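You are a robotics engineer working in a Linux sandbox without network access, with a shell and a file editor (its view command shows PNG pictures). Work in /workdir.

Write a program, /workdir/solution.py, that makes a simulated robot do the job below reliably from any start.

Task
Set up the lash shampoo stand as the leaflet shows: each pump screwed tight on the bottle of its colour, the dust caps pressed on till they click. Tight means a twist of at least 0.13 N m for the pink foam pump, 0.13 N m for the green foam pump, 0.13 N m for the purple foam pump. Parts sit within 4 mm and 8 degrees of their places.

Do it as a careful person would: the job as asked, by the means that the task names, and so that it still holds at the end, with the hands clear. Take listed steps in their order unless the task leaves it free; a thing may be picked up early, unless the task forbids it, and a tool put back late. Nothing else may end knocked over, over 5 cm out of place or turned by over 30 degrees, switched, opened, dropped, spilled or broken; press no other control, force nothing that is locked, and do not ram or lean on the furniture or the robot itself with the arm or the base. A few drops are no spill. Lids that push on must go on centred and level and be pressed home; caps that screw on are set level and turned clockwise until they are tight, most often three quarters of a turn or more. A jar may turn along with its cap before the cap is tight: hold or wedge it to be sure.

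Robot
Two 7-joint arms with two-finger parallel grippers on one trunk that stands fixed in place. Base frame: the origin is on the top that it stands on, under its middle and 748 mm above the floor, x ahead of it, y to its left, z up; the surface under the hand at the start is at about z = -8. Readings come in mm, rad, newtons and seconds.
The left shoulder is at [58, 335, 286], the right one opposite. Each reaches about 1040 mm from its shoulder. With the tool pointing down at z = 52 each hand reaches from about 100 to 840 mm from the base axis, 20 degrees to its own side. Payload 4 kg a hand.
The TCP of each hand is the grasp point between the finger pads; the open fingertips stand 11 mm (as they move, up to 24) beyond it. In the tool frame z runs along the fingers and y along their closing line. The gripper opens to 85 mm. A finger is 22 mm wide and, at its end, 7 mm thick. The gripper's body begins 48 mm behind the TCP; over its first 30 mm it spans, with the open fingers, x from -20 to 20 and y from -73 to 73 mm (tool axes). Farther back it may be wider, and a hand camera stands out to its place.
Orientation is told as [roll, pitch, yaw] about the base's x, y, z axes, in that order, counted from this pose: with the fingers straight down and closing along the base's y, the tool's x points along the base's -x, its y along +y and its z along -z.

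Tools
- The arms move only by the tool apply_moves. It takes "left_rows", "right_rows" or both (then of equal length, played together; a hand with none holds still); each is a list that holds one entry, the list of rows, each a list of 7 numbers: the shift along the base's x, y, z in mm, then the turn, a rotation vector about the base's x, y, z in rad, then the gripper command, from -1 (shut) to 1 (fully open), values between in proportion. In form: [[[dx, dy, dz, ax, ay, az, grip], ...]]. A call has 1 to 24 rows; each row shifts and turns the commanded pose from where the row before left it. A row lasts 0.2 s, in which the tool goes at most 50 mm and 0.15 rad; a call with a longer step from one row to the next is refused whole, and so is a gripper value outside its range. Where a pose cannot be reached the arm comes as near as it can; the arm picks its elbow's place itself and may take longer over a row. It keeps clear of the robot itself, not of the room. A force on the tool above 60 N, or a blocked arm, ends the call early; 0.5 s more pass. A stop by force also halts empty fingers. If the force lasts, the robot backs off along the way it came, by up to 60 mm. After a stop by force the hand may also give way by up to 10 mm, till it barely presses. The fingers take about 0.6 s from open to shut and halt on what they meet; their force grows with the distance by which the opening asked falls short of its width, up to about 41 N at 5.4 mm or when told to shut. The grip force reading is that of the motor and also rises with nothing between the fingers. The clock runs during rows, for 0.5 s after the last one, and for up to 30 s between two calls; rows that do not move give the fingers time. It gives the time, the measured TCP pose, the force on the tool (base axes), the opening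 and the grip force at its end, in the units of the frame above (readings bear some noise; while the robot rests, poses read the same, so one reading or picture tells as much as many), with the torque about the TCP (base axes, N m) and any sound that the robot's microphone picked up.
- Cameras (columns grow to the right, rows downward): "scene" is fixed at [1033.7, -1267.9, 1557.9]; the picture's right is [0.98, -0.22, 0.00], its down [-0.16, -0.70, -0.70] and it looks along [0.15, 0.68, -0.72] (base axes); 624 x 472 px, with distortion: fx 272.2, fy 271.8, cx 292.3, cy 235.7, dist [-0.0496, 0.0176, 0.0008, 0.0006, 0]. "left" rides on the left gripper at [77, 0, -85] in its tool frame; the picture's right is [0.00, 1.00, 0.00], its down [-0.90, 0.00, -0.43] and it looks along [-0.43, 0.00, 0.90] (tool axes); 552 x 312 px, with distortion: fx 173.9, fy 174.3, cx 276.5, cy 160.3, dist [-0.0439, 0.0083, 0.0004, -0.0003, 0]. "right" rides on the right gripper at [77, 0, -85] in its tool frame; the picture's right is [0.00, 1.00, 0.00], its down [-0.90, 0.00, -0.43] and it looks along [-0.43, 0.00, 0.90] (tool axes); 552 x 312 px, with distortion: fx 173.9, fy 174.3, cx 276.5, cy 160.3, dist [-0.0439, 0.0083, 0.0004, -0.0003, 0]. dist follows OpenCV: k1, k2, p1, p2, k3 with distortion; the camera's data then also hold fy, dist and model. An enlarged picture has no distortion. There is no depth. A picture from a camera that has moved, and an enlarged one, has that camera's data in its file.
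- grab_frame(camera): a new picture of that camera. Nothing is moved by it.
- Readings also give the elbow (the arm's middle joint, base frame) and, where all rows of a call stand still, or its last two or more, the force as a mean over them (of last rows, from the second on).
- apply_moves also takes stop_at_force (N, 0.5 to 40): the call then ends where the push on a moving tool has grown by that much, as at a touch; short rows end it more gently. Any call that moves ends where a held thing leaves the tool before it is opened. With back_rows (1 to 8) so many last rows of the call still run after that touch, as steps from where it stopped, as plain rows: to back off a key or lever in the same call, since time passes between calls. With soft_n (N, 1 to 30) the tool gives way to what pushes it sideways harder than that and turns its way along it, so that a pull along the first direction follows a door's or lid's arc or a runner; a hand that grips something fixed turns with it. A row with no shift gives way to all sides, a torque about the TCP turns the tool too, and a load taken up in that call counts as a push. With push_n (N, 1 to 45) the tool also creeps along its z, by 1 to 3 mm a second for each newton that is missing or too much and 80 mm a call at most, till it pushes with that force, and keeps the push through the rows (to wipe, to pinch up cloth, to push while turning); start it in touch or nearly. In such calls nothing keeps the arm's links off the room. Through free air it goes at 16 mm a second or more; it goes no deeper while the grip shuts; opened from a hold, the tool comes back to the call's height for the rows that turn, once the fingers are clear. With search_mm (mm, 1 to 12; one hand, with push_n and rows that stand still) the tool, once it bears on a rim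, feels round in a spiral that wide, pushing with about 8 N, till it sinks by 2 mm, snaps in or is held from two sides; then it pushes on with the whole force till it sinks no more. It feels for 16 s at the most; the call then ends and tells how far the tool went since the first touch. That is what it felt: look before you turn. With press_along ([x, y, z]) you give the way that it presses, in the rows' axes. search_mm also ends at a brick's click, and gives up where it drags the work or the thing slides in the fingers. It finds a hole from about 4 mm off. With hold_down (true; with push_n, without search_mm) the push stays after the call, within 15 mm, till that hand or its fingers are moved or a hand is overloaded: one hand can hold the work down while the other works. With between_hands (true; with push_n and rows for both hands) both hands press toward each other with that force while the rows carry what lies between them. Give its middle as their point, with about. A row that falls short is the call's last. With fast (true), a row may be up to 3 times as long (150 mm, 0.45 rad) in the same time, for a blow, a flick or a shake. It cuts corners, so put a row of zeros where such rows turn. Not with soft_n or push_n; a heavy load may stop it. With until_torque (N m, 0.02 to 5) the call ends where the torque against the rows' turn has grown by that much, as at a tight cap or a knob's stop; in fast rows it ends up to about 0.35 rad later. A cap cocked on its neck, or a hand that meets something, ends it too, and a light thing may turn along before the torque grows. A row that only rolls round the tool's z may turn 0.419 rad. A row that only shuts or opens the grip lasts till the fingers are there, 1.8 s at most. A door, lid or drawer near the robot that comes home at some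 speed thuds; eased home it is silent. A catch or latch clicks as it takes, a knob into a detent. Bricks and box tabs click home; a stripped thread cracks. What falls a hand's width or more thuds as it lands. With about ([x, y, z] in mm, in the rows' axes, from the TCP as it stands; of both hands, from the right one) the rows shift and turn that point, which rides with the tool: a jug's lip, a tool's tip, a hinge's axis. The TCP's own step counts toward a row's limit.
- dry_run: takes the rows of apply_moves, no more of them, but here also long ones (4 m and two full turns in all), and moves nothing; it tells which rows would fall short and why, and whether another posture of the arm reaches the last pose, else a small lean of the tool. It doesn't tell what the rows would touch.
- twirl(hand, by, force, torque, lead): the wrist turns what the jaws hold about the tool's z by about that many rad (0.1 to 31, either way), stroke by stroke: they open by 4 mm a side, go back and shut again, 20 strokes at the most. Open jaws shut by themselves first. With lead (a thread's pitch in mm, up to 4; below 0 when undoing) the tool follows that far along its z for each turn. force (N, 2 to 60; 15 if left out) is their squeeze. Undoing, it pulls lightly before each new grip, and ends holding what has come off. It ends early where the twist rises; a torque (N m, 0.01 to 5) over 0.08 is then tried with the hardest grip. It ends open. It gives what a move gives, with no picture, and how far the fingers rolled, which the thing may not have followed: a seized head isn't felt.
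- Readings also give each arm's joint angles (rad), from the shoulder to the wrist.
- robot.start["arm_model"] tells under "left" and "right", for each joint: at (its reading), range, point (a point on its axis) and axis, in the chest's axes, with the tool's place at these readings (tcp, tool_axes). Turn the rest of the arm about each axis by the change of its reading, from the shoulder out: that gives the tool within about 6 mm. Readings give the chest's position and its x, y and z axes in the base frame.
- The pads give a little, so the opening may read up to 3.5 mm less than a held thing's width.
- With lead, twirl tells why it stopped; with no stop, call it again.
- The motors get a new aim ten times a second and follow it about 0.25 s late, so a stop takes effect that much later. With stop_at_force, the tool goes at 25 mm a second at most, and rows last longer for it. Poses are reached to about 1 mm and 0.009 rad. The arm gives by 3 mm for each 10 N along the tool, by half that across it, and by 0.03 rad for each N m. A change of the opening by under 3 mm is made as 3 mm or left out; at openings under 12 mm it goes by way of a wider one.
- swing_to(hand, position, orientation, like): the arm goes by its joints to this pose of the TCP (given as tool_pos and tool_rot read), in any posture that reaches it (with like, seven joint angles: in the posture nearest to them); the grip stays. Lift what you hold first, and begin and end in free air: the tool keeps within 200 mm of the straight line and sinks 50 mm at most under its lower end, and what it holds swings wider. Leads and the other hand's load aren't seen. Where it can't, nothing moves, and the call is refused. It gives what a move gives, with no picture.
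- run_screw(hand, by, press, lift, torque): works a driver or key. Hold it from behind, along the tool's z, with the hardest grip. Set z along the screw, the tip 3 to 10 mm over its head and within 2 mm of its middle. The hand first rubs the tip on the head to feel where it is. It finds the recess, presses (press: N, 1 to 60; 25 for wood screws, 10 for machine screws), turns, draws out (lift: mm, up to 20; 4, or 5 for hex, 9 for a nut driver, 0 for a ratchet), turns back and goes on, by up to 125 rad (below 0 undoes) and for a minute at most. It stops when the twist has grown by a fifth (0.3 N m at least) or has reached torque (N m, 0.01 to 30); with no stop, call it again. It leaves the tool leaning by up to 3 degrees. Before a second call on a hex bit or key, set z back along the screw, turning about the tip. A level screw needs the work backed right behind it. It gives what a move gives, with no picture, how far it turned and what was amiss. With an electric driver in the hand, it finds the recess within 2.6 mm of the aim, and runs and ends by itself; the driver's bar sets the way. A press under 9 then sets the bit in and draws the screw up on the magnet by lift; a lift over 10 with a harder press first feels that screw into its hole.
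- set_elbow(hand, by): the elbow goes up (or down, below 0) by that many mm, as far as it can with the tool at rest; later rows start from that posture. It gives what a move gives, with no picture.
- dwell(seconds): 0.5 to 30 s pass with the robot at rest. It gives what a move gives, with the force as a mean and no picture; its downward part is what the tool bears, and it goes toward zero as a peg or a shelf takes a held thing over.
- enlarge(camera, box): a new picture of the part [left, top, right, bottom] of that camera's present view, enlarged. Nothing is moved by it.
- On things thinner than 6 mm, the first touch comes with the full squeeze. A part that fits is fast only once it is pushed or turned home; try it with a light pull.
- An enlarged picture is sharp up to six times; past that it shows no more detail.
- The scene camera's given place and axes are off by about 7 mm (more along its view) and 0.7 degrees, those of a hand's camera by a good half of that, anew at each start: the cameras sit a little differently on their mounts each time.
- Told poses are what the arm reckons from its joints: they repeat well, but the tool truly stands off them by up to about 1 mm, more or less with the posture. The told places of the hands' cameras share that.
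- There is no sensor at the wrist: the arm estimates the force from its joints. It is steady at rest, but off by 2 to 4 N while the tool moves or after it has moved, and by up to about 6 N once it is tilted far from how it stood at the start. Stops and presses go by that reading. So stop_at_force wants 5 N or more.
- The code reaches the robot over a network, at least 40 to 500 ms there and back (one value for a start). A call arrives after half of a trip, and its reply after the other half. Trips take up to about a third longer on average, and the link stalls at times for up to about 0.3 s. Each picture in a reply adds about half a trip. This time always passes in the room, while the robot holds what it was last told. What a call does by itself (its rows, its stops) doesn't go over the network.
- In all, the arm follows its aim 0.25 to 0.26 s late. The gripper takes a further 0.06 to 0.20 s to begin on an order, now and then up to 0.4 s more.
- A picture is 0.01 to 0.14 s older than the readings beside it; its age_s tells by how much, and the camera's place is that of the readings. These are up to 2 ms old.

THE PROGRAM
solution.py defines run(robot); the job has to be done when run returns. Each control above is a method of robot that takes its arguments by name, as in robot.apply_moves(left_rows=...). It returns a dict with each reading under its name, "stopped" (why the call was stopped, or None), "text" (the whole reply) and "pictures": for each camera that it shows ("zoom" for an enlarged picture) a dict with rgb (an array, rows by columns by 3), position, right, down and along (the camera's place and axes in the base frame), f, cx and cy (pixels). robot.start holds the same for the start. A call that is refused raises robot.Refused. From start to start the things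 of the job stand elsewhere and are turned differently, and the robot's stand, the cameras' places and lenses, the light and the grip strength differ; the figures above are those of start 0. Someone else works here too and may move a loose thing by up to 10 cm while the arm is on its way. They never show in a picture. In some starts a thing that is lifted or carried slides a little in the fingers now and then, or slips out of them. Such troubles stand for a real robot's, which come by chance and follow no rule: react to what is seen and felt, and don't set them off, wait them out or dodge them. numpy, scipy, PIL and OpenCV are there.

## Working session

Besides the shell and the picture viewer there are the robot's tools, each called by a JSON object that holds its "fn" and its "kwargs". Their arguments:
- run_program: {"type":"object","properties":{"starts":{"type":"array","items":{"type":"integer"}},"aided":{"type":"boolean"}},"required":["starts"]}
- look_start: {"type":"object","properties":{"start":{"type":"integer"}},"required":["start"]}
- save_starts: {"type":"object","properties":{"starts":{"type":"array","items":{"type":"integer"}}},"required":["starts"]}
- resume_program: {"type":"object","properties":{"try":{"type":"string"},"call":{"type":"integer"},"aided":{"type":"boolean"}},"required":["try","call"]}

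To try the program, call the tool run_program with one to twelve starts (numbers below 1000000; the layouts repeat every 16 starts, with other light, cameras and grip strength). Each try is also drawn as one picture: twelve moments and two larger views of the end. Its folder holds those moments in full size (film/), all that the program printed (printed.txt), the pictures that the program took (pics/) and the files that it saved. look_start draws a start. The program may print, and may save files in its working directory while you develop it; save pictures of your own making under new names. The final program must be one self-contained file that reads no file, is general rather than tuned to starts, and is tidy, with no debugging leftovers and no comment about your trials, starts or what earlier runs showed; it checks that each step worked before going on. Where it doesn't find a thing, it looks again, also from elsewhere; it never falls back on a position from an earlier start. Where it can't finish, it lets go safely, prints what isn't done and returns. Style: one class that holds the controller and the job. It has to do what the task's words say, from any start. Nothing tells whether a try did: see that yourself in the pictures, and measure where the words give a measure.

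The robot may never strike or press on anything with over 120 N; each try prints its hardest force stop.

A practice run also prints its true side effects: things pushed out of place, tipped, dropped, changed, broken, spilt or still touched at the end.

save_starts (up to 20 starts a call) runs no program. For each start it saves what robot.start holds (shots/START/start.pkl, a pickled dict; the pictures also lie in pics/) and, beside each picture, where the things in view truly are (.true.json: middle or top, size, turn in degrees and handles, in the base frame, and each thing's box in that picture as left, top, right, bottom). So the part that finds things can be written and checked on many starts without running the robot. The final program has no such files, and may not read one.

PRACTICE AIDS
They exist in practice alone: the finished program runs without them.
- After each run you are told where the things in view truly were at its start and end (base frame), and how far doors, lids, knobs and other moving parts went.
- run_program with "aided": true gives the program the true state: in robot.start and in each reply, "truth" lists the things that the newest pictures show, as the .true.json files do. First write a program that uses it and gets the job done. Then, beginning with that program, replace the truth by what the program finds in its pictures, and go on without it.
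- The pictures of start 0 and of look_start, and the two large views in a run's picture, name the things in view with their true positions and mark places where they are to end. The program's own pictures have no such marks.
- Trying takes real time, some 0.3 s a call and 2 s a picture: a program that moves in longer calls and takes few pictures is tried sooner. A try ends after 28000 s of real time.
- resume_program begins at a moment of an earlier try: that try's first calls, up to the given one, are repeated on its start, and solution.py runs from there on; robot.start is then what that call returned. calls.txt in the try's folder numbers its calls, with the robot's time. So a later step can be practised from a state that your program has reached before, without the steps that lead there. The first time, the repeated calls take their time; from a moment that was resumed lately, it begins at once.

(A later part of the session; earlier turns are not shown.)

```bash
cd /workdir; cat src/45_locate.py; ./mk.sh
```

```text
    # ------------------------------------------------------------------ keeping track of things

    def survey_table(self):
        surveys = [self.survey(hand) for hand in sorted(HANDS, key=lambda hand: hand in self.parked)]
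        return [first + second for first, second in zip(*surveys)]

    def close_views(self, target, distance, radius, count, sights=None):
        """Pictures of a place from several sides, by the hand that is better placed for it."""
        views = []
        for hand in sorted(HANDS, key=lambda hand: norm(target - self.shoulder(hand)) + 170 * (hand in self.parked)):
            if len(views) < count:
                views += self.look_around(hand, target, distance, radius, count - len(views), sights)
        return views

    def get_bearings(self):
        """Surveys the table, calibrates the cameras on the stand, and finds all that stands there."""
        for hand in HANDS:
            self.move(hand, shifted(self.pose(hand), UP * max(SAFE_HEIGHT - self.pose(hand)[2, 3], 0)))
        pairs, close = self.survey_table()
        wide = [view for pair in pairs for view in pair]
        self.fixed, self.field = {}, None
        pose, score = max((self.find_stand(wide, table) for table in (-10.0, 0.0)), key=lambda result: result[1])
        if score < HINT:
            raise Trouble("the stand is nowhere to be seen")
        self.fixed["stand"] = pose
        above = self.best_views(close, pose[:3, 3], 16)
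        self.calibrate(above)
        points = self.obstacle_points(pairs)
        self.find_leaflet(points, wide)
        self.map_obstacles(points)
        around = [view for hand in HANDS[::-1] for view in self.look_around(hand, self.fixed["stand"][:3, 3], 245, 95, 5, by_turning=True)]
        self.calibrate(around + above)
        self.read_dots(around + above)
        points = self.obstacle_points(pairs)
        self.field = None
        self.find_leaflet(points, wide)
        self.find_trays(close)
        doubtful = self.find_parts(close)
        self.map_obstacles(points)
        for part in doubtful:
            with contextlib.suppress(Trouble):
                self.locate(part, everywhere=False)

    def read_dots(self, views):
        """Gives each colour the hue of its dot on the stand, and the pocket behind that dot."""
        tints = []
        for dot in transform(self.fixed["stand"], [(x, y, 0) for x, y in DOTS]):
            seen = [tint(sample(cv2.blur(view.rgb, (3, 3)), self.project(view, dot[None, None]))) for view in self.best_views(views, dot, 12)]
            tints.append(np.median(np.real(seen)) + 1j * np.median(np.imag(seen)))
        order = max(itertools.permutations(COLOURS), key=lambda order: np.cos(np.angle(tints) - [HUES[colour] for colour in order]).sum())
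        self.pockets = dict(zip(order, POCKETS))
        self.hues = {colour: np.clip(hue - 0.05, HUES[colour] - 0.25, HUES[colour] + 0.25) for colour, hue in zip(order, np.angle(tints))}

    def find_parts(self, views):
        """Finds the loose parts in the survey's pictures; returns those that need a closer look."""
        doubtful = []
        for _, alike in itertools.groupby(self.parts, self.name):
            found = None
            for part in alike:
                tray = self.fixed.get("pump tray" if part.kind in ("pump", "cap") else "bottle tray", self.fixed["stand"])
                part.foot, part.seen_at = None, tray[:3, 3]
                found = found or self.search(part, views, RESTS[part.kind][:3 if part.kind == "pump" else 1], part.seen_at)
                free = (result for result in found if self.gaps(self.middle(part.kind, result[0]), list(self.fixed)) > 0)
                pose, score = next(free, (None, 0.0))
                if score > HINT:
                    self.note(part, pose)
                if score < SEEN + 0.03:
                    doubtful.append(part)
        return doubtful

    def note(self, part, pose):
        part.foot, part.axis, part.seen_at = pose[:3, 3], pose[:3, 2], self.middle(part.kind, pose)

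    def simple_rest(self, kind, pose):
        """The upright or flat pose that a part seems to be in, and by what that may be off; None if it leans."""
        middle, axis, flat = self.middle(kind, pose), pose[:3, 2], 0.04 * (kind == "brush")
        rise = np.sign(axis[2]) if abs(axis[2]) > 0.96 else flat
        rest = resting(kind, self.floor_under(middle), np.arctan2(axis[1], axis[0]), rise)
        above, spheres = middle - self.middle(kind, rest), placed(rest, part_spheres(kind))
        if rise != flat:
            return shifted(rest, above), level_freedom(2.0, 1.2)
        if abs(axis[2] - flat) < 0.15 and abs(above[2]) < 8 and (self.gaps(spheres[:, :3], self.parts) - spheres[:, 3]).min() > -2.5:
            return rest, level_freedom(2.0, 0.2, 0.03)
        return None

    def recognise(self, part, pose, views, size=4.0):
        """How well the pictures show a part at about a pose; if well enough, notes just where."""
        guess, score = pose, -1.0
        for rise in (0, size, -size):
            if score < SURE:
                found = self.fit(part.kind, shifted(guess, UP * rise), views, self.looseness(guess, size, may_lean=True), [part])
                pose, score = max((pose, score), found, key=lambda result: result[1])
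        if simple := self.simple_rest(part.kind, pose):
            rest, rest_score = self.fit(part.kind, simple[0], views, simple[1], [part], (0.8, 0.2))
            if rest_score > 0.85 * score:
                pose, score = rest, rest_score
        score *= self.credit(part, pose, views)
        if score > SEEN:
            self.note(part, pose)
        return score

    def inspect(self, part, pose):
        """Looks closely whether a part is at about a pose, and whether the loose ones round it still are at theirs."""
        middle = self.middle(part.kind, pose)
        views = self.close_views(middle, 215, 85, 2, transform(pose, part_spheres(part.kind)[:, :3]) + 12 * UP)
        score = self.recognise(part, pose, views)
        if score < (SEEN if part.kind == "cap" else SURE):
            for found, found_score in self.search(part, views, RESTS[part.kind], middle, 70)[:1]:
                score = max(score, self.recognise(part, found, views, 2.0)) if found_score > score else score
        for other in self.parts:
            if score > SEEN and other is not part and other.foot is not None and other.seat is None:
                other_pose = self.part_pose(other)
                in_view = [len(self.visible_edges(view, other.kind, other_pose, [other])) > 55 for view in views]
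                if all(in_view) and self.recognise(other, other_pose, views, 2.0) <= SEEN:
                    other.in_doubt = True
        return score > SEEN

    def scan(self, point):
        """Wide pictures of the table round a point, from sides that leave little of it hidden."""
        point = np.r_[point[:2], self.table + 30]
        floor = np.vstack([ring(*point, radius)[::4, :3] for radius in range(15, 130, 25)])
        return self.close_views(point, 310, 170, 4, floor[self.gaps(floor, self.parts) > 3])

    def resurvey(self):
        """Surveys the table anew, notes where the trays now are, and returns the enlarged pictures."""
        views = self.survey_table()[1]
        self.find_trays(views)
        return views

    def locate(self, part, everywhere=True):
        """Finds a part: where it was last seen, else round there, else anywhere on the table or under the rack."""
        part.in_doubt = False
        if part.foot is not None and self.inspect(part, self.part_pose(part)):
            return
        part.foot, part.seat = None, None
        self.follow_stand()
        scans = [lambda: self.scan(part.seen_at), self.resurvey,
                 lambda: self.scan(self.middle("rack", self.fixed.get("rack", self.fixed["stand"])))]
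        for scan in scans if everywhere else scans[:1]:
            views = scan()
            found = self.search(part, views, RESTS[part.kind], part.seen_at)
            found += [self.weigh(part, [self.seat_pose(seat)], views) for seat in self.free_seats(part)]
            if max(score for _, score in found) < SURE:
                found += [(pose, 0.8 * score) for pose, score in self.search(part, views, ODD_RESTS[part.kind], part.seen_at)]
            if any(score > HINT / 2 and self.inspect(part, pose) for pose, score in sorted(found, key=lambda result: -result[1])[:4]):
                return
        raise Trouble(f"the {self.name(part)} is nowhere to be seen")

    def confirm(self, part, hand):
        """A last look at a part from just before the grasp; returns the level shift by which it was off."""
        pose = self.part_pose(part)
        view = self.look(hand, part.seen_at, 0.55 * SHAPES[part.kind][-1][1] + 15)
        across, up, along = axis_frame(unit(part.seen_at - view.told[:3, 3])).T
        freedom = np.array([[*(1.5 * across), 0, 0, 0], [*(1.5 * up), 0, 0, 0], [0, 0, 0, *(0.02 * along)]])
        found, score = self.fit(part.kind, pose, [view], freedom[:2 + (abs(part.axis[2]) < 0.9999)], [part])
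        if score > 0.8 * SEEN and norm(found[:3, 3] - part.foot) < 7:
            self.note(part, found)
        elif len(self.visible_edges(view, part.kind, pose, [part])) > 40:
            unchanged = part.missed_at is not None and norm(part.missed_at - part.foot) < 4
            part.missed_at = part.foot
            if not unchanged:
                raise Trouble(f"the {self.name(part)} is no longer where it was")
        return (part.seen_at - self.middle(part.kind, pose)) * (1, 1, 0)

    def check_stand(self, hand):
        """Looks at the stand from where a hand is; returns by how far it is seen to have moved."""
        before = self.fixed["stand"]
        pose, score = self.fit("stand", before, [self.look(hand, before[:3, 3], 115)], level_freedom(1.5, 0, 0.012))
        self.stand_in_doubt = score < SEEN
        return 0.0 if self.stand_in_doubt else self.note_stand(pose)

    def seek_stand(self, hand):
        """Looks for the stand from several sides if it was not recognised at the last look."""
        if self.stand_in_doubt:
            views = self.look_around(hand, self.fixed["stand"][:3, 3], 300, 170, 3)
            pose, score = self.fit("stand", self.fixed["stand"], views, level_freedom(4, 0, 0.03))
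            if score < SEEN:
                pose, score = max((pose, score), self.find_stand(views, self.table), key=lambda result: result[1])
            if score < HINT:
                raise Trouble("the stand is no longer to be seen")
            self.stand_in_doubt = False
            self.note_stand(pose)

    def follow_stand(self):
        """Makes sure of the stand's place with the hand that is at work."""
        hand = min(HANDS, key=lambda hand: hand in self.parked)
        self.check_stand(hand)
        self.seek_stand(hand)

    def note_stand(self, pose):
        """Notes where the stand now is, with all that sits on it; returns by how far it has moved."""
        before = self.fixed["stand"]
        self.fixed["stand"] = shifted(pose, UP * (before[2, 3] - pose[2, 3]))
        for part in self.parts:
            if part.seat is not None:
                self.note_seated(part, part.seat)
        corners = [(-POCKETS[0][0], 0, 0), (POCKETS[0][0], 0, 0)]
        return norm(transform(self.fixed["stand"], corners) - transform(before, corners)).max()

    def seat_pose(self, seat):
        return make_pose(transform(self.fixed["stand"], [seat])[0], np.eye(3))

    def free_seats(self, part):
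        """The seats on the stand that take a part of this kind and that no other one is known to have."""
        taken = [tuple(other.seat[:2]) for other in self.parts if other is not part and other.kind == part.kind and other.seat is not None]
        return [np.array([*place, SEAT_HEIGHT[part.kind]]) for place in (BRUSH_HOLES if part.kind == "brush" else POCKETS)
                if place not in taken]

    def seat_for(self, part):
        """Where on the stand a part belongs: caps and brushes take the free seat that they are at, else the first."""
        seats = [seat for seat in self.free_seats(part) if not part.colour or tuple(seat[:2]) == self.pockets[part.colour]]
        return max(seats, key=lambda seat: part.foot is not None and norm(self.seat_pose(seat)[:3, 3] - part.foot) < 25)

    def note_seated(self, part, seat):
        part.seat = seat
        self.note(part, self.seat_pose(seat))

2153 ../solution.py
```

{"fn": "run_program", "kwargs": {"starts": [119,120,121,122,123,125,126,127,128,129], "aided": true}}

```text
start 119: the program ran to its end; ended at 1701 s after 1158 calls; force stops 0; side effects: none; picture: runs/041_start119/film.png
truly, at the start (base frame, mm): foamer stand middle [606.0, 344.0, 12.0], turned -165.0 degrees; pink foamer bottle middle [627.0, 55.0, 50.0], turned 38.0 degrees; green foamer bottle middle [606.0, -57.0, 50.0], turned -9.0 degrees; purple foamer bottle middle [525.0, 112.0, 50.0], turned -58.0 degrees; cleansing brush middle [574.0, 5.0, 51.0], turned 87.0 degrees; cleansing brush middle [578.0, 85.0, 51.0], turned 87.0 degrees; pink foam pump middle [440.0, 709.0, 21.0], turned 37.0 degrees; clear dust cap middle [591.0, 564.0, 19.0], turned 57.0 degrees; green foam pump middle [531.0, 626.0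, 21.0], turned 14.0 degrees; clear dust cap middle [647.0, 639.0, 19.0], turned 75.0 degrees; purple foam pump middle [547.0, 392.0, 22.0], turned 142.0 degrees; clear dust cap middle [585.0, 645.0, 19.0], turned 4.0 degrees; lash shampoo stand leaflet middle [292.0, 184.0, 129.0], turned 100.0 degrees; pump tray middle [561.0, 624.0, 37.0], turned 98.0 degrees; bottle tray middle [636.0, 42.0, 11.0], turned 87.0 degrees
truly, at the end (base frame, mm): foamer stand middle [610.0, 345.0, 12.0], turned -165.0 degrees; pink foamer bottle middle [680.0, 352.0, 52.0], turned 38.0 degrees; green foamer bottle middle [614.0, 334.0, 52.0], turned 43.0 degrees; purple foamer bottle middle [548.0, 317.0, 52.0], turned -29.0 degrees; cleansing brush middle [569.0, 365.0, 53.0], turned 27.0 degrees; cleansing brush middle [636.0, 380.0, 53.0], turned 27.0 degrees; pink foam pump middle [680.0, 352.0, 74.0], turned -86.0 degrees; clear dust cap middle [614.0, 334.0, 119.0], turned 17.0 degrees; green foam pump middle [614.0, 334.0, 74.0], turned 157.0 degrees; clear dust cap middle [680.0, 352.0, 119.0], turned 74.0 degrees; purple foam pump middle [548.0, 317.0, 74.0], turned 1.0 degrees; clear dust cap middle [548.0, 317.0, 119.0], turned -56.0 degrees; pump tray middle [561.0, 624.0, 37.0], turned 98.0 degrees; lash shampoo stand leaflet middle [292.0, 184.0, 129.0], turned 100.0 degrees
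truly, parts that move: blonde brow powder case lid turns from 0 (shut) to 105 (open) degrees: -0 at the start, -0 to -0 on the way, -0 at the end; rose blush compact lid turns from 0 (shut) to 105 (open) degrees: -0 at the start, -0 to -0 on the way, -0 at the end; nude eye palette lid turns from 0 (shut) to 105 (open) degrees: 99.1 at the start, 99.1 to 99.1 on the way, 99.1 at the end
The stand is set up. setbacks 1 MB 533

start 120: the program ran to its end; ended at 1785 s after 1107 calls; force stops 0; side effects: none; picture: runs/041_start120/film.png
truly, at the start (base frame, mm): foamer stand middle [434.0, 20.0, 8.0], turned 105.0 degrees; pink foamer bottle middle [305.0, -201.0, 45.0], turned 36.0 degrees; green foamer bottle middle [142.0, -154.0, 45.0], turned 24.0 degrees; purple foamer bottle middle [289.0, -328.0, 45.0], turned 51.0 degrees; cleansing brush middle [173.0, -201.0, 47.0], turned 51.0 degrees; cleansing brush middle [222.0, -138.0, 47.0], turned 51.0 degrees; pink foam pump middle [613.0, 287.0, 16.0], turned -46.0 degrees; clear dust cap middle [624.0, 125.0, 15.0], turned 61.0 degrees; green foam pump middle [657.0, 251.0, 16.0], turned -3.0 degrees; clear dust cap middle [622.0, 24.0, 9.0], turned 139.0 degrees; purple foam pump middle [788.0, 153.0, 23.0], turned 91.0 degrees; clear dust cap middle [737.0, 171.0, 15.0], turned -17.0 degrees; lash shampoo stand leaflet middle [261.0, 206.0, 124.0], turned 44.0 degrees; pump tray middle [663.0, 226.0, 33.0], turned 50.0 degrees; bottle tray middle [245.0, -207.0, 7.0], turned 51.0 degrees
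truly, at the end (base frame, mm): foamer stand middle [435.0, 21.0, 8.0], turned 104.0 degrees; pink foamer bottle middle [441.0, -48.0, 47.0], turned 35.0 degrees; green foamer bottle middle [424.0, 18.0, 47.0], turned 10.0 degrees; purple foamer bottle middle [407.0, 84.0, 47.0], turned 108.0 degrees; cleansing brush middle [454.0, 62.0, 49.0], turned 51.0 degrees; cleansing brush middle [471.0, -5.0, 49.0], turned 52.0 degrees; pink foam pump middle [441.0, -48.0, 69.0], turned 180.0 degrees; clear dust cap middle [407.0, 84.0, 114.0], turned 56.0 degrees; green foam pump middle [424.0, 18.0, 69.0], turned -45.0 degrees; clear dust cap middle [441.0, -48.0, 114.0], turned 137.0 degrees; purple foam pump middle [407.0, 84.0, 69.0], turned 48.0 degrees; clear dust cap middle [424.0, 18.0, 114.0], turned -73.0 degrees; pink staff t-shirt middle [324.0, 651.0, 40.0], its own corners (two of the hem, then the upper outer ends) [[398.0, 592.0, 0.0], [303.0, 645.0, -2.0], [472.0, 689.0, 8.0], [333.0, 560.0, -2.0]], the middle of its top edge [267.0, 751.0, 1.0], 12% lying open; linen tub middle [334.0, 673.0, 34.0], turned 46.0 degrees; lash shampoo stand leaflet middle [261.0, 206.0, 124.0], turned 44.0 degrees
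truly, parts that move: rose blush compact lid turns from 0 (shut) to 105 (open) degrees: 13.5 at the start, 13.5 to 13.5 on the way, 13.5 at the end; blonde brow powder case lid turns from 0 (shut) to 105 (open) degrees: -0 at the start, -0 to -0 on the way, -0 at the end; nude eye palette lid turns from 0 (shut) to 105 (open) degrees: 95.5 at the start, 95.5 to 95.5 on the way, 95.5 at the end
The stand is set up. setbacks 0 MB 469

start 121: the program ran to its end; ended at 1959 s after 1353 calls; force stops 0; side effects: none; picture: runs/041_start121/film.png
truly, at the start (base frame, mm): foamer stand middle [492.0, 14.0, 10.0], turned 141.0 degrees; pink foamer bottle middle [318.0, -132.0, 47.0], turned 17.0 degrees; green foamer bottle middle [212.0, -183.0, 47.0], turned -58.0 degrees; purple foamer bottle middle [435.0, -265.0, 47.0], turned 25.0 degrees; cleansing brush middle [238.0, -242.0, 49.0], turned 56.0 degrees; cleansing brush middle [284.0, -176.0, 49.0], turned 56.0 degrees; pink foam pump middle [723.0, 327.0, 18.0], turned 164.0 degrees; green foam pump middle [649.0, 217.0, 18.0], turned 134.0 degrees; clear dust cap middle [765.0, 184.0, 17.0], turned -136.0 degrees; purple foam pump middle [527.0, 228.0, 17.0], turned 24.0 degrees; clear dust cap middle [765.0, 255.0, 17.0], turned 55.0 degrees; lash shampoo stand leaflet middle [244.0, 154.0, 126.0], turned 54.0 degrees; bottle tray middle [310.0, -243.0, 9.0], turned 56.0 degrees; pump tray middle [678.0, 253.0, 35.0], turned 52.0 degrees
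truly, at the end (base frame, mm): foamer stand middle [489.0, 18.0, 10.0], turned 142.0 degrees; pink foamer bottle middle [536.0, -34.0, 49.0], turned 52.0 degrees; green foamer bottle middle [483.0, 8.0, 49.0], turned -42.0 degrees; purple foamer bottle middle [429.0, 51.0, 49.0], turned 96.0 degrees; cleansing brush middle [480.0, 61.0, 51.0], turned -148.0 degrees; cleansing brush middle [534.0, 18.0, 51.0], turned 81.0 degrees; pink foam pump middle [536.0, -34.0, 71.0], turned 170.0 degrees; clear dust cap middle [429.0, 51.0, 116.0], turned -15.0 degrees; green foam pump middle [483.0, 8.0, 71.0], turned -143.0 degrees; clear dust cap middle [536.0, -34.0, 116.0], turned 174.0 degrees; purple foam pump middle [429.0, 51.0, 71.0], turned -69.0 degrees; clear dust cap middle [483.0, 8.0, 116.0], turned -11.0 degrees; pink staff t-shirt middle [317.0, 636.0, 42.0], its own corners (two of the hem, then the upper outer ends) [[395.0, 584.0, 2.0], [297.0, 628.0, 0.0], [460.0, 687.0, 10.0], [334.0, 546.0, 0.0]], the middle of its top edge [250.0, 730.0, 3.0], 12% lying open; linen tub middle [324.0, 659.0, 36.0], turned 52.0 degrees
truly, parts that move: blonde brow powder case lid turns from 0 (shut) to 105 (open) degrees: -0 at the start, -0 to -0 on the way, -0 at the end; rose blush compact lid turns from 0 (shut) to 105 (open) degrees: -0 at the start, -0 to -0 on the way, -0 at the end; nude eye palette lid turns from 0 (shut) to 105 (open) degrees: 105 at the start, 105 to 105 on the way, 105 at the end
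The stand is set up. setbacks 1 MB 472

start 122: the program ran to its end; ended at 1742 s after 1118 calls; force stops 0; side effects: none; picture: runs/041_start122/film.png
truly, at the start (base frame, mm): foamer stand middle [502.0, -58.0, 15.0], turned 26.0 degrees; pink foamer bottle middle [322.0, -404.0, 52.0], turned -12.0 degrees; green foamer bottle middle [343.0, -182.0, 52.0], turned 20.0 degrees; purple foamer bottle middle [419.0, -324.0, 52.0], turned 59.0 degrees; cleansing brush middle [255.0, -287.0, 54.0], turned 46.0 degrees; cleansing brush middle [311.0, -229.0, 54.0], turned 46.0 degrees; pink foam pump middle [701.0, 342.0, 30.0], turned -155.0 degrees; clear dust cap middle [807.0, 126.0, 22.0], turned -67.0 degrees; green foam pump middle [687.0, 139.0, 23.0], turned 101.0 degrees; clear dust cap middle [713.0, -30.0, 16.0], turned -124.0 degrees; purple foam pump middle [777.0, 228.0, 22.0], turned 162.0 degrees; clear dust cap middle [774.0, 58.0, 22.0], turned 6.0 degrees; lash shampoo stand leaflet middle [290.0, 135.0, 131.0], turned 45.0 degrees; pump tray middle [714.0, 165.0, 40.0], turned 48.0 degrees; bottle tray middle [326.0, -299.0, 14.0], turned 46.0 degrees
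truly, at the end (base frame, mm): foamer stand middle [503.0, -58.0, 15.0], turned 26.0 degrees; pink foamer bottle middle [437.0, -77.0, 54.0], turned -17.0 degrees; green foamer bottle middle [498.0, -47.0, 54.0], turned 11.0 degrees; purple foamer bottle middle [560.0, -19.0, 54.0], turned 67.0 degrees; cleansing brush middle [545.0, -69.0, 56.0], turned -48.0 degrees; cleansing brush middle [484.0, -98.0, 56.0], turned 41.0 degrees; pink foam pump middle [437.0, -77.0, 76.0], turned 30.0 degrees; clear dust cap middle [560.0, -19.0, 122.0], turned -115.0 degrees; green foam pump middle [498.0, -47.0, 76.0], turned -46.0 degrees; clear dust cap middle [498.0, -47.0, 122.0], turned -75.0 degrees; purple foam pump middle [560.0, -19.0, 76.0], turned -73.0 degrees; clear dust cap middle [437.0, -77.0, 122.0], turned -48.0 degrees; pink staff t-shirt middle [397.0, 582.0, 47.0], its own corners (two of the hem, then the upper outer ends) [[472.0, 524.0, 7.0], [376.0, 575.0, 5.0], [544.0, 622.0, 15.0], [408.0, 491.0, 5.0]], the middle of its top edge [338.0, 680.0, 8.0], 12% lying open; linen tub middle [406.0, 604.0, 41.0], turned 47.0 degrees; bottle tray middle [327.0, -299.0, 14.0], turned 46.0 degrees
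truly, parts that move: blonde brow powder case lid turns from 0 (shut) to 105 (open) degrees: -0 at the start, -0 to -0 on the way, -0 at the end; rose blush compact lid turns from 0 (shut) to 105 (open) degrees: 6.6 at the start, 6.6 to 6.6 on the way, 6.6 at the end; nude eye palette lid turns from 0 (shut) to 105 (open) degrees: 100.2 at the start, 100.2 to 100.2 on the way, 100.2 at the end
The stand is set up. setbacks 0 MB 438

start 123: the program ran to its end; ended at 1408 s after 970 calls; force stops 0; side effects: none; picture: runs/041_start123/film.png
truly, at the start (base frame, mm): foamer stand middle [490.0, -33.0, 9.0], turned -139.0 degrees; pink foamer bottle middle [309.0, -136.0, 46.0], turned 89.0 degrees; green foamer bottle middle [499.0, -262.0, 46.0], turned -132.0 degrees; purple foamer bottle middle [313.0, -342.0, 46.0], turned -25.0 degrees; cleansing brush middle [282.0, -263.0, 48.0], turned 55.0 degrees; cleansing brush middle [328.0, -198.0, 48.0], turned 55.0 degrees; pink foam pump middle [694.0, 373.0, 17.0], turned -43.0 degrees; clear dust cap middle [696.0, 89.0, 16.0], turned -65.0 degrees; green foam pump middle [609.0, 108.0, 11.0], turned -86.0 degrees; clear dust cap middle [780.0, 146.0, 16.0], turned -85.0 degrees; purple foam pump middle [686.0, 193.0, 17.0], turned 81.0 degrees; clear dust cap middle [760.0, 239.0, 16.0], turned 65.0 degrees; lash shampoo stand leaflet middle [300.0, 149.0, 125.0], turned 57.0 degrees; pump tray middle [700.0, 204.0, 34.0], turned 51.0 degrees; bottle tray middle [354.0, -265.0, 8.0], turned 55.0 degrees
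truly, at the end (base frame, mm): foamer stand middle [491.0, -34.0, 9.0], turned -139.0 degrees; pink foamer bottle middle [551.0, 2.0, 48.0], turned 163.0 degrees; green foamer bottle middle [500.0, -43.0, 48.0], turned -97.0 degrees; purple foamer bottle middle [448.0, -88.0, 48.0], turned 24.0 degrees; cleansing brush middle [448.0, -34.0, 50.0], turned -128.0 degrees; cleansing brush middle [498.0, 11.0, 50.0], turned -165.0 degrees; pink foam pump middle [551.0, 2.0, 70.0], turned -141.0 degrees; clear dust cap middle [500.0, -43.0, 116.0], turned -64.0 degrees; green foam pump middle [500.0, -43.0, 70.0], turned 88.0 degrees; clear dust cap middle [448.0, -88.0, 116.0], turned -160.0 degrees; purple foam pump middle [448.0, -88.0, 70.0], turned 33.0 degrees; clear dust cap middle [551.0, 2.0, 116.0], turned 17.0 degrees; pink staff t-shirt middle [352.0, 603.0, 41.0], its own corners (two of the hem, then the upper outer ends) [[430.0, 551.0, 1.0], [331.0, 595.0, -1.0], [495.0, 653.0, 10.0], [368.0, 513.0, -1.0]], the middle of its top edge [286.0, 698.0, 3.0], 12% lying open; linen tub middle [359.0, 626.0, 35.0], turned 51.0 degrees; bottle tray middle [354.0, -265.0, 8.0], turned 55.0 degrees
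truly, parts that move: rose blush compact lid turns from 0 (shut) to 105 (open) degrees: -0 at the start, -0 to -0 on the way, -0 at the end; blonde brow powder case lid turns from 0 (shut) to 105 (open) degrees: 13.6 at the start, 13.6 to 13.6 on the way, 13.6 at the end; nude eye palette lid turns from 0 (shut) to 105 (open) degrees: 93.7 at the start, 93.7 to 93.7 on the way, 93.7 at the end
The stand is set up. setbacks 0 MB 530

start 125: the program ran to its end; ended at 1804 s after 1056 calls; force stops 0; side effects: none; picture: runs/041_start125/film.png
truly, at the start (base frame, mm): foamer stand middle [530.0, -30.0, 14.0], turned 167.0 degrees; pink foamer bottle middle [371.0, -184.0, 52.0], turned 35.0 degrees; green foamer bottle middle [231.0, -217.0, 52.0], turned 67.0 degrees; purple foamer bottle middle [288.0, -299.0, 52.0], turned -105.0 degrees; cleansing brush middle [267.0, -244.0, 53.0], turned 54.0 degrees; cleansing brush middle [314.0, -180.0, 53.0], turned 54.0 degrees; pink foam pump middle [690.0, 210.0, 23.0], turned 105.0 degrees; clear dust cap middle [756.0, 122.0, 21.0], turned 22.0 degrees; green foam pump middle [577.0, 311.0, 16.0], turned 59.0 degrees; clear dust cap middle [641.0, 59.0, 15.0], turned -10.0 degrees; purple foam pump middle [750.0, 391.0, 16.0], turned 41.0 degrees; clear dust cap middle [810.0, 190.0, 21.0], turned 153.0 degrees; lash shampoo stand leaflet middle [262.0, 142.0, 131.0], turned 51.0 degrees; bottle tray middle [339.0, -247.0, 13.0], turned 54.0 degrees; pump tray middle [685.0, 218.0, 39.0], turned 51.0 degrees
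truly, at the end (base frame, mm): foamer stand middle [530.0, -30.0, 14.0], turned 167.0 degrees; pink foamer bottle middle [594.0, -58.0, 54.0], turned 30.0 degrees; green foamer bottle middle [528.0, -43.0, 54.0], turned 96.0 degrees; purple foamer bottle middle [462.0, -27.0, 54.0], turned -66.0 degrees; cleansing brush middle [504.0, 5.0, 55.0], turned 88.0 degrees; cleansing brush middle [570.0, -11.0, 55.0], turned 9.0 degrees; pink foam pump middle [594.0, -58.0, 76.0], turned 21.0 degrees; clear dust cap middle [594.0, -58.0, 121.0], turned -12.0 degrees; green foam pump middle [528.0, -43.0, 76.0], turned 53.0 degrees; clear dust cap middle [528.0, -43.0, 121.0], turned -25.0 degrees; purple foam pump middle [462.0, -27.0, 76.0], turned 141.0 degrees; clear dust cap middle [462.0, -27.0, 121.0], turned 87.0 degrees; pink staff t-shirt middle [341.0, 620.0, 47.0], its own corners (two of the hem, then the upper outer ends) [[418.0, 567.0, 7.0], [320.0, 612.0, 5.0], [485.0, 669.0, 15.0], [356.0, 530.0, 4.0]], the middle of its top edge [276.0, 715.0, 8.0], 12% lying open; linen tub middle [349.0, 643.0, 41.0], turned 51.0 degrees
truly, parts that move: blonde brow powder case lid turns from 0 (shut) to 105 (open) degrees: 13.3 at the start, 13.3 to 13.3 on the way, 13.3 at the end; rose blush compact lid turns from 0 (shut) to 105 (open) degrees: -0 at the start, -0 to -0 on the way, -0 at the end; nude eye palette lid turns from 0 (shut) to 105 (open) degrees: 101.6 at the start, 101.6 to 101.6 on the way, 101.6 at the end
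The stand is set up. setbacks 1 MB 487

start 126: the program ran to its end; ended at 1720 s after 1125 calls; force stops 0; side effects: none; picture: runs/041_start126/film.png
truly, at the start (base frame, mm): foamer stand middle [477.0, -63.0, 8.0], turned -48.0 degrees; pink foamer bottle middle [353.0, -209.0, 46.0], turned 54.0 degrees; green foamer bottle middle [272.0, -140.0, 46.0], turned -142.0 degrees; purple foamer bottle middle [198.0, -234.0, 46.0], turned -149.0 degrees; pink foam pump middle [610.0, 263.0, 16.0], turned -123.0 degrees; clear dust cap middle [641.0, 68.0, 9.0], turned 86.0 degrees; green foam pump middle [669.0, 355.0, 17.0], turned -5.0 degrees; clear dust cap middle [701.0, 16.0, 9.0], turned 73.0 degrees; purple foam pump middle [792.0, 439.0, 18.0], turned -93.0 degrees; clear dust cap middle [794.0, 213.0, 15.0], turned -72.0 degrees; lash shampoo stand leaflet middle [286.0, 128.0, 125.0], turned 51.0 degrees; pump tray middle [698.0, 210.0, 33.0], turned 50.0 degrees; bottle tray middle [300.0, -276.0, 7.0], turned 54.0 degrees
truly, at the end (base frame, mm): foamer stand middle [476.0, -64.0, 8.0], turned -48.0 degrees; pink foamer bottle middle [440.0, -6.0, 48.0], turned 41.0 degrees; green foamer bottle middle [485.0, -58.0, 48.0], turned -121.0 degrees; purple foamer bottle middle [531.0, -107.0, 48.0], turned -137.0 degrees; cleansing brush middle [477.0, -109.0, 49.0], turned -121.0 degrees; cleansing brush middle [432.0, -58.0, 49.0], turned -111.0 degrees; pink foam pump middle [440.0, -6.0, 69.0], turned -160.0 degrees; clear dust cap middle [440.0, -6.0, 115.0], turned 72.0 degrees; green foam pump middle [485.0, -58.0, 69.0], turned 92.0 degrees; clear dust cap middle [531.0, -107.0, 115.0], turned 78.0 degrees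; purple foam pump middle [531.0, -107.0, 69.0], turned -43.0 degrees; clear dust cap middle [485.0, -58.0, 115.0], turned -148.0 degrees; pink staff t-shirt middle [356.0, 614.0, 41.0], its own corners (two of the hem, then the upper outer ends) [[433.0, 561.0, 0.0], [335.0, 606.0, -1.0], [500.0, 662.0, 9.0], [371.0, 524.0, -2.0]], the middle of its top edge [291.0, 710.0, 2.0], 12% lying open; linen tub middle [364.0, 637.0, 35.0], turned 50.0 degrees; bottle tray middle [300.0, -276.0, 7.0], turned 54.0 degrees
truly, parts that move: blonde brow powder case lid turns from 0 (shut) to 105 (open) degrees: -0 at the start, -0 to -0 on the way, -0 at the end; rose blush compact lid turns from 0 (shut) to 105 (open) degrees: -0 at the start, -0 to -0 on the way, -0 at the end; nude eye palette lid turns from 0 (shut) to 105 (open) degrees: 97.4 at the start, 97.4 to 97.4 on the way, 97.4 at the end
The stand is set up. setbacks 1 MB 540

start 127: the program ran to its end; ended at 1576 s after 1077 calls; force stops 0; side effects: none; picture: runs/041_start127/film.png
truly, at the start (base frame, mm): foamer stand middle [652.0, 202.0, 7.0], turned 132.0 degrees; pink foamer bottle middle [554.0, -63.0, 44.0], turned 8.0 degrees; green foamer bottle middle [806.0, -116.0, 44.0], turned -40.0 degrees; purple foamer bottle middle [763.0, -25.0, 44.0], turned -26.0 degrees; cleansing brush middle [637.0, -170.0, 46.0], turned 104.0 degrees; cleansing brush middle [618.0, -92.0, 46.0], turned 104.0 degrees; pink foam pump middle [474.0, 532.0, 15.0], turned -59.0 degrees; clear dust cap middle [651.0, 408.0, 14.0], turned 137.0 degrees; green foam pump middle [609.0, 519.0, 15.0], turned -28.0 degrees; clear dust cap middle [726.0, 450.0, 14.0], turned 17.0 degrees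; purple foam pump middle [514.0, 388.0, 23.0], turned 46.0 degrees; clear dust cap middle [669.0, 577.0, 14.0], turned 91.0 degrees; lash shampoo stand leaflet middle [338.0, 170.0, 124.0], turned 88.0 degrees; pump tray middle [610.0, 503.0, 32.0], turned 91.0 degrees; bottle tray middle [686.0, -117.0, 6.0], turned 104.0 degrees
truly, at the end (base frame, mm): foamer stand middle [652.0, 202.0, 7.0], turned 131.0 degrees; pink foamer bottle middle [689.0, 144.0, 46.0], turned 9.0 degrees; green foamer bottle middle [644.0, 195.0, 46.0], turned -72.0 degrees; purple foamer bottle middle [598.0, 246.0, 46.0], turned -41.0 degrees; cleansing brush middle [652.0, 247.0, 48.0], turned 84.0 degrees; cleansing brush middle [696.0, 195.0, 48.0], turned -12.0 degrees; pink foam pump middle [689.0, 144.0, 68.0], turned 3.0 degrees; clear dust cap middle [644.0, 195.0, 114.0], turned 123.0 degrees; green foam pump middle [644.0, 195.0, 68.0], turned -60.0 degrees; clear dust cap middle [598.0, 246.0, 114.0], turned -23.0 degrees; purple foam pump middle [598.0, 246.0, 68.0], turned 57.0 degrees; clear dust cap middle [689.0, 144.0, 114.0], turned 31.0 degrees; pink staff t-shirt middle [75.0, 554.0, 40.0], its own corners (two of the hem, then the upper outer ends) [[168.0, 571.0, -1.0], [66.0, 534.0, -3.0], [143.0, 690.0, 8.0], [150.0, 501.0, -3.0]], the middle of its top edge [-38.0, 576.0, 1.0], 12% lying open; linen tub middle [65.0, 576.0, 33.0], turned 95.0 degrees
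truly, parts that move: blonde brow powder case lid turns from 0 (shut) to 105 (open) degrees: -0 at the start, -0 to -0 on the way, -0 at the end; rose blush compact lid turns from 0 (shut) to 105 (open) degrees: -0 at the start, -0 to -0 on the way, -0 at the end; nude eye palette lid turns from 0 (shut) to 105 (open) degrees: 98.4 at the start, 98.4 to 98.4 on the way, 98.4 at the end
The stand is set up. setbacks 2 MB 500

start 128: the program ran to its end; ended at 1624 s after 1029 calls; force stops 0; side effects: none; picture: runs/041_start128/film.png
truly, at the start (base frame, mm): foamer stand middle [460.0, -53.0, 8.0], turned -64.0 degrees; pink foamer bottle middle [366.0, -166.0, 45.0], turned 146.0 degrees; green foamer bottle middle [418.0, -305.0, 45.0], turned 46.0 degrees; purple foamer bottle middle [239.0, -175.0, 45.0], turned -148.0 degrees; cleansing brush middle [252.0, -246.0, 47.0], turned 49.0 degrees; cleansing brush middle [305.0, -186.0, 47.0], turned 49.0 degrees; pink foam pump middle [739.0, 364.0, 17.0], turned 35.0 degrees; clear dust cap middle [645.0, 1.0, 9.0], turned 4.0 degrees; green foam pump middle [537.0, 376.0, 10.0], turned -37.0 degrees; clear dust cap middle [742.0, 120.0, 15.0], turned 68.0 degrees; purple foam pump middle [641.0, 204.0, 16.0], turned -23.0 degrees; clear dust cap middle [781.0, 159.0, 15.0], turned 126.0 degrees; bottle tray middle [324.0, -255.0, 7.0], turned 49.0 degrees; lash shampoo stand leaflet middle [253.0, 150.0, 124.0], turned 43.0 degrees; pump tray middle [673.0, 182.0, 33.0], turned 48.0 degrees
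truly, at the end (base frame, mm): foamer stand middle [460.0, -54.0, 8.0], turned -64.0 degrees; pink foamer bottle middle [441.0, 12.0, 47.0], turned 93.0 degrees; green foamer bottle middle [472.0, -49.0, 47.0], turned 30.0 degrees; purple foamer bottle middle [502.0, -110.0, 47.0], turned -140.0 degrees; cleansing brush middle [420.0, -35.0, 49.0], turned -101.0 degrees; cleansing brush middle [451.0, -96.0, 49.0], turned 144.0 degrees; pink foam pump middle [441.0, 12.0, 69.0], turned 173.0 degrees; clear dust cap middle [441.0, 12.0, 115.0], turned -53.0 degrees; green foam pump middle [472.0, -49.0, 69.0], turned -108.0 degrees; clear dust cap middle [472.0, -49.0, 115.0], turned 59.0 degrees; purple foam pump middle [502.0, -110.0, 69.0], turned 33.0 degrees; clear dust cap middle [502.0, -110.0, 115.0], turned 60.0 degrees; pink staff t-shirt middle [344.0, 597.0, 40.0], its own corners (two of the hem, then the upper outer ends) [[420.0, 541.0, 0.0], [324.0, 590.0, -2.0], [490.0, 640.0, 8.0], [356.0, 507.0, -2.0]], the middle of its top edge [283.0, 695.0, 1.0], 12% lying open; linen tub middle [353.0, 620.0, 34.0], turned 48.0 degrees
truly, parts that move: blonde brow powder case lid turns from 0 (shut) to 105 (open) degrees: -0 at the start, -0 to -0 on the way, -0 at the end; rose blush compact lid turns from 0 (shut) to 105 (open) degrees: -0 at the start, -0 to -0 on the way, -0 at the end; nude eye palette lid turns from 0 (shut) to 105 (open) degrees: 105 at the start, 105 to 105 on the way, 105 at the end
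The stand is set up. setbacks 0 MB 472

start 129: the program ran to its end; ended at 1591 s after 1116 calls; force stops 0; side effects: none; picture: runs/041_start129/film.png
truly, at the start (base frame, mm): foamer stand middle [489.0, -35.0, 11.0], turned 59.0 degrees; pink foamer bottle middle [155.0, -199.0, 48.0], turned 99.0 degrees; green foamer bottle middle [265.0, -316.0, 48.0], turned 75.0 degrees; purple foamer bottle middle [377.0, -270.0, 48.0], turned 168.0 degrees; cleansing brush middle [282.0, -134.0, 50.0], turned 41.0 degrees; pink foam pump middle [775.0, 299.0, 13.0], turned 104.0 degrees; clear dust cap middle [675.0, 140.0, 18.0], turned -30.0 degrees; green foam pump middle [661.0, 258.0, 27.0], turned -84.0 degrees; clear dust cap middle [720.0, 98.0, 18.0], turned 145.0 degrees; purple foam pump middle [603.0, 109.0, 19.0], turned -54.0 degrees; clear dust cap middle [816.0, 165.0, 18.0], turned -150.0 degrees; lash shampoo stand leaflet middle [233.0, 162.0, 128.0], turned 41.0 degrees; bottle tray middle [291.0, -206.0, 10.0], turned 41.0 degrees; pump tray middle [695.0, 199.0, 36.0], turned 43.0 degrees
truly, at the end (base frame, mm): foamer stand middle [489.0, -34.0, 11.0], turned 59.0 degrees; pink foamer bottle middle [442.0, -87.0, 50.0], turned 109.0 degrees; green foamer bottle middle [480.0, -28.0, 50.0], turned 68.0 degrees; purple foamer bottle middle [514.0, 29.0, 50.0], turned -137.0 degrees; cleansing brush middle [529.0, -19.0, 52.0], turned -19.0 degrees; cleansing brush middle [495.0, -77.0, 52.0], turned 36.0 degrees; pink foam pump middle [442.0, -87.0, 72.0], turned 98.0 degrees; clear dust cap middle [442.0, -87.0, 118.0], turned -40.0 degrees; green foam pump middle [480.0, -28.0, 72.0], turned 43.0 degrees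; clear dust cap middle [480.0, -28.0, 118.0], turned 145.0 degrees; purple foam pump middle [514.0, 29.0, 72.0], turned -68.0 degrees; clear dust cap middle [514.0, 29.0, 118.0], turned 156.0 degrees; pink staff t-shirt middle [403.0, 641.0, 44.0], its own corners (two of the hem, then the upper outer ends) [[474.0, 578.0, 3.0], [382.0, 636.0, 1.0], [552.0, 672.0, 12.0], [408.0, 550.0, 1.0]], the middle of its top edge [351.0, 743.0, 5.0], 12% lying open; linen tub middle [414.0, 662.0, 37.0], turned 43.0 degrees
truly, parts that move: blonde brow powder case lid turns from 0 (shut) to 105 (open) degrees: -0 at the start, -0 to -0 on the way, -0 at the end; rose blush compact lid turns from 0 (shut) to 105 (open) degrees: -0 at the start, -0 to -0 on the way, -0 at the end; nude eye palette lid turns from 0 (shut) to 105 (open) degrees: 105 at the start, 105 to 105 on the way, 105 at the end
The stand is set up. setbacks 0 MB 477
```

```bash
cd /workdir; ./mk.sh final; cp -r src tmp/src_041; for r in runs/041_*; do echo $r; grep -nE "Setback" $r/log.txt; done; cat tmp/b.sh; cat src/dev_log.py
```

```text
2010 ../solution.py
runs/041_start119
308:Setback: the cap is no longer where it was.
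runs/041_start120
runs/041_start121
228:Setback: the cap is no longer where it was.
runs/041_start122
runs/041_start123
runs/041_start125
112:Setback: the pink pump is no longer where it was.
runs/041_start126
224:Setback: the fingers did not close on the cap.
runs/041_start127
43:Setback: the purple bottle slipped out of the fingers.
222:Setback: the cap is no longer where it was.
runs/041_start128
runs/041_start129
#!/bin/bash
# brief log
/workdir/tmp/l.sh $1 $2 $3 ${4:-170} | grep -vE " search |False|posture off|back_off|locate |stand moved [01]\.|dry run|twist|stroke|let_go|carry " | sed -E 's/ +/ /g; s/stopped in row [0-9]+ \((l|r)[a-z]+ hand\)/\1/; s/col 1.00 //; s/std 1.00 //; s/\[[0-9]+, [0-9]+\] True//; s/ moved \[[^]]*\]//; s/ yaw [-0-9.]+//'


# ---- dev only: logging wrapper
import pickle, time, copy, os
np.set_printoptions(precision=1, suppress=True, linewidth=220)
cv2.setNumThreads(1)
Base = LashStandJob
class LashStandJob(Base):
    dropped = set(); dice = np.random.default_rng()
    n = 0; depth = 0; truth = {}; log = None; pics = 0
    def say(self, *a):
        print(f"[{self.n} {self.state['t']:.0f}s cpu{time.process_time():.0f}]" + " " * self.depth, *a, flush=True)
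    def __init__(self, robot):
        if RESUME: robot.start.setdefault('arm_model', pickle.load(open('/workdir/shots/0/start.pkl', 'rb'))['arm_model'])
        super().__init__(robot)
    def snapshot(self, field=False):
        return {k: ({a: b for a, b in v.items() if a not in ('pictures', 'arm_model')} if k == 'state' else v) for k, v in vars(self).items() if k not in ('robot', 'log', 'depth') and (field or k != 'field')}
    def dump(self, tag, **data):
        if self.log is None: self.log = open('log.pkl', 'wb')
        pickle.dump((tag, self.n, data), self.log); self.log.flush()
    def call(self, control, **a):
        if DROPS and control == 'swing_to' and self.held[a['hand']] and id(self.held[a['hand']].part) not in self.dropped and self.dice.random() < DROPS:
            h = a['hand']; self.dropped.add(id(self.held[h].part)); q = self.angles(h); q = q + self.dice.uniform(0.05, 1) * (np.array(a['like']) - q); p = self.links(h, q).tool
            self.call('swing_to', hand=h, position=p[:3, 3].tolist(), like=q.tolist(), orientation=Rotation.from_matrix(p[:3, :3] @ TOOL_DOWN).as_euler("xyz").tolist())
            pp = self.pose(h) @ self.held[h].in_hand; self.say('FORCED DROP', self.name(self.held[h].part), self.middle(self.held[h].part.kind, pp), pp[:3, 2])
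            o = self.opening[h]; self.opening[h] = 70; self.call('apply_moves', **self.rows(h, np.zeros((5, 6)))); self.opening[h] = o
            return self.call('apply_moves', **self.rows(h, np.zeros((1, 6))))
        self.n += 1
        try: r = super().call(control, **a)
        except self.robot.Refused as e:
            self.say('   REFUSED', control, np.array(a.get('position', 0)), np.array(a.get('like', 0)), str(e)[:300]); self.dump('refused', state=self.snapshot(), a=a); raise
        if control == 'swing_to' and np.abs(self.angles(a['hand']) - a['like']).max() > 0.12: self.say('   posture off', np.round(self.angles(a['hand']) - a['like'], 2).tolist(), np.array(a['like']))
        for t in r.get('truth') or []:
            if 'size' in t and control == 'enlarge': self.seen.append(t)
        extra = [l.split(';')[0].replace('the force on the tool changed by as much as was asked', 'F')[:150] for l in r['text'].split('\n') if l.startswith(('heard', 'stopped')) or 'short' in l]
        if extra:
            h = a.get('hand') or ('left' if 'left_rows' in a else 'right')
            self.say('   !', extra, r.get(h + '_tool_pos'), r.get(h + '_contact_force'))
        return r
    seen = []
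    def can_follow(self, hand, path):
        real = self.robot; got = []
        self.robot = Record(Refused=real.Refused, dry_run=lambda **a: got.append(real.dry_run(**a)) or got[-1])
        try: ok = super().can_follow(hand, path)
        finally: self.robot = real
        self.n += 1
        if not ok:
            self.say('   dry run refused', hand, path[-1][:3, 3], got[0]['text'][:330].replace('\n', ' ') if got else 'REFUSED')
            self.dump('dry', state=self.snapshot(), hand=hand, path=path, text=got[0]['text'] if got else '')
        return ok
    def picture(self, hand, box):
        self.seen = []
        v = super().picture(hand, box); self.pics += 1; v.id = self.n
        self.dump('view', id=v.id, truth=self.seen, load=v.load, jpg=cv2.imencode('.jpg', v.rgb, [cv2.IMWRITE_JPEG_QUALITY, 97, cv2.IMWRITE_JPEG_SAMPLING_FACTOR, cv2.IMWRITE_JPEG_SAMPLING_FACTOR_444])[1],
                  **{k: getattr(v, k) for k in ('hand', 'f', 'told', 'tool', 'centre', 'opening')})
        return v
    def err(self, kind, pose, colour=None):
        n = dict(bottle='foamer bottle', pump='foam pump', cap='dust cap', brush='cleansing brush', stand='foamer stand')[kind]
        c = pose[:3, 3] + pose[:3, 2] * (SHAPES[kind][-1][1] / 2 if kind in SHAPES else -16)
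        T = [t for t in self.seen if n in t['name'] and (not colour or colour in t['name'])]
        if not T: return ''
        t = min(T, key=lambda t: norm(c - t['centre']))
        return f"err {c - t['centre']} tilt {np.degrees(np.arccos(np.clip(pose[2, 2], -1, 1))):.0f}/{t['tilt']} yaw {t['yaw']}"
    def fit(self, *a, **k):
        r = super().fit(*a, **k); self.last_fit = r; self.scores.append(r[1]); return r
    scores = []
    def recognise(self, part, pose, views, size=4.0):
        self.dump('recognise', state=self.snapshot(), part=[p is part for p in self.parts].index(True), pose=pose, views=[v.id for v in views], size=size)
        s = super().recognise(part, pose, views, size); p = self.last_fit[0]; ok = s > SEEN
        if ok: p = self.part_pose(part)
        self.say('recognise', self.name(part), size, [v.id for v in views], ok, f'{s:.2f} col {self.likeness(part, p, views):.2f} std {self.steadiness(part, p):.2f}', self.middle(part.kind, p), 'moved', self.middle(part.kind, p) - self.middle(part.kind, pose), self.err(part.kind, p, part.colour))
        return s
    def confirm(self, part, hand):
        st = pickle.dumps(self.snapshot()); a = part.seen_at
        try: return super().confirm(part, hand)
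        finally:
            self.dump('confirm', state=pickle.loads(st), hand=hand, views=[self.n]); p, s = self.last_fit
            self.say('confirm', f'{s:.2f}', 'moved', self.middle(part.kind, p) - a, self.err(part.kind, p, part.colour))
    def search(self, part, views, rests, near, reach=1200):
        self.dump('search', state=self.snapshot(), part=[p is part for p in self.parts].index(True), views=[v.id for v in views], rests=rests, near=near, reach=reach)
        r = super().search(part, views, rests, near, reach)
        self.say('search', self.name(part), len(views), [(round(float(s), 2), self.middle(part.kind, p).round().tolist(), round(float(p[2, 2]), 1)) for p, s in r[:4]], 'TRUE', [(t['centre'], t['tilt']) for t in self.seen if part.kind in t['name'] and 'tray' not in t['name'] and (part.colour or '') in t['name']]); return r
    def check_hold(self, hand):
        self.scores = []; st = pickle.dumps(self.snapshot()); r = super().check_hold(hand); h = self.held[hand]
        self.dump('hold', state=pickle.loads(st), hand=hand, after=h.in_hand, views=[self.n])
        self.say('hold', f'slid {r:.1f} scores {self.scores[0]:.2f} {max(self.scores):.2f} w {self.state[hand + "_opening"]}', self.err(h.part.kind, self.pose(hand) @ h.in_hand, h.part.colour)); return r
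    def check_stand(self, hand):
        self.scores = []; st = pickle.dumps(self.snapshot()); r = super().check_stand(hand)
        self.dump('stand', state=pickle.loads(st), hand=hand, after=self.fixed['stand'], views=[self.n])
        self.say('stand', f'moved {r:.1f} score {self.scores[0]:.2f}' + ' DOUBT' * int(self.stand_in_doubt), self.err('stand', self.fixed['stand'])); return r
    def roll(self, hand, angle, pace, **k):
        p = self.pose(hand); r = super().roll(hand, angle, pace, **k); self.twists.append(r[hand + '_moment'][2])
        if 'until_torque' in k: self.say('stroke', hand, f'{turn_between(p, self.pose(hand)):.2f}/{angle:.2f}', self.pose(hand)[:3, 3], 'w', r[hand + '_opening'], r[hand + '_contact_force'], 'Mz', r[hand + '_moment'][2])
        return r
    twists = []
    def felt_twist(self, hand, **k):
        self.twists = []; r = super().felt_twist(hand, **k); self.say('twist', k, self.twists, f'{r:.2f}'); return r
    def team_up(self, pump):
        self.dump('team', state=self.snapshot()); t = super().team_up(pump); self.say('team', t.hand, len(t.arc), f'c{t.cost:.1f}', t.grasp and vars(t.grasp.grip)); return t
    def way_out(self, part, g):
        r = super().way_out(part, g)
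        self.say('grasp %s st%d sl%d side%d d%d c%.1f' % (g.grip.hand, g.grip.station, round(np.degrees(g.grip.slant)), g.grip.side, g.grip.depth, g.cost), None if r is None else r[-1]); return r
    def set_jaws(self, hand, opening):
        r = super().set_jaws(hand, opening)
        if (r > opening + 1 or opening < 15) and abs(r - 29.2) > 0.7: self.say('jaws', round(float(opening), 1), r, self.state[hand + '_grasp_force'])
        return r
    def go(self, hand, goal, then=()):
        r = super().go(hand, goal, then)
        if not r: self.say('   no way', hand, self.pose(hand)[:3, 3], goal[:3, 3]); self.dump('noway', state=self.snapshot(), hand=hand, goal=goal, then=then)
        return r
    def attempt(self, step, *a):
        global LIMIT; LIMIT -= 1
        if LIMIT < 0: raise KeyboardInterrupt
        self.dump('attempt', state=self.snapshot()); self.say('==', step.__name__, *[self.name(x) if isinstance(x, Record) else x for x in a])
        return super().attempt(step, *a)
    def get_bearings(self):
        if RESUME:
            f = open(f'/workdir/runs/{RESUME[0]}/log.pkl', 'rb'); state = self.state
            while True:
                tag, n, data = pickle.load(f)
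                if tag == 'field': self.field = data['field']; self.field.distance = self.field.distance.astype(np.float32)
                if 'state' in data and n == RESUME[1]: break
            vars(self).update(data['state']); self.state.update(state); return
        super().get_bearings()
        if self.field: self.dump('field', field=Record(origin=self.field.origin, cell=self.field.cell, distance=np.clip(np.rint(self.field.distance), -100, 127).astype(np.int8)))
        self.say('table', round(self.table, 1), {k: (p[:2, 3].round().tolist(), round(np.degrees(np.arctan2(p[1, 0], p[0, 0])))) for k, p in self.fixed.items()})
def _trace(name):
    inner = getattr(LashStandJob, name)
    def traced(self, *a, **k):
        self.say(name, *[self.name(x) if isinstance(x, Record) else x for x in a if isinstance(x, (Record, str))]); self.depth += 1
        try: return inner(self, *a, **k)
        finally: self.depth -= 1
    traced.__name__ = name; setattr(LashStandJob, name, traced)
for _n in 'locate nudge set_down carry insert let_go screw press_home back_off survey_table review'.split(): _trace(_n)
def run(robot):
    import resource, traceback, sys
    with open('log.txt', 'w') as f, contextlib.redirect_stdout(f):
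        try: LashStandJob(robot).run()
        except KeyboardInterrupt: print('limit')
        except Exception: traceback.print_exc(file=f); print('CRASH')
    L = open('log.txt').read().split('\n')
    print(L[-2], 'setbacks', sum('Setback' in l for l in L), 'MB', resource.getrusage(resource.RUSAGE_SELF).ru_maxrss // 1024)
RESUME = None; LIMIT = 1000; DROPS = 0
```

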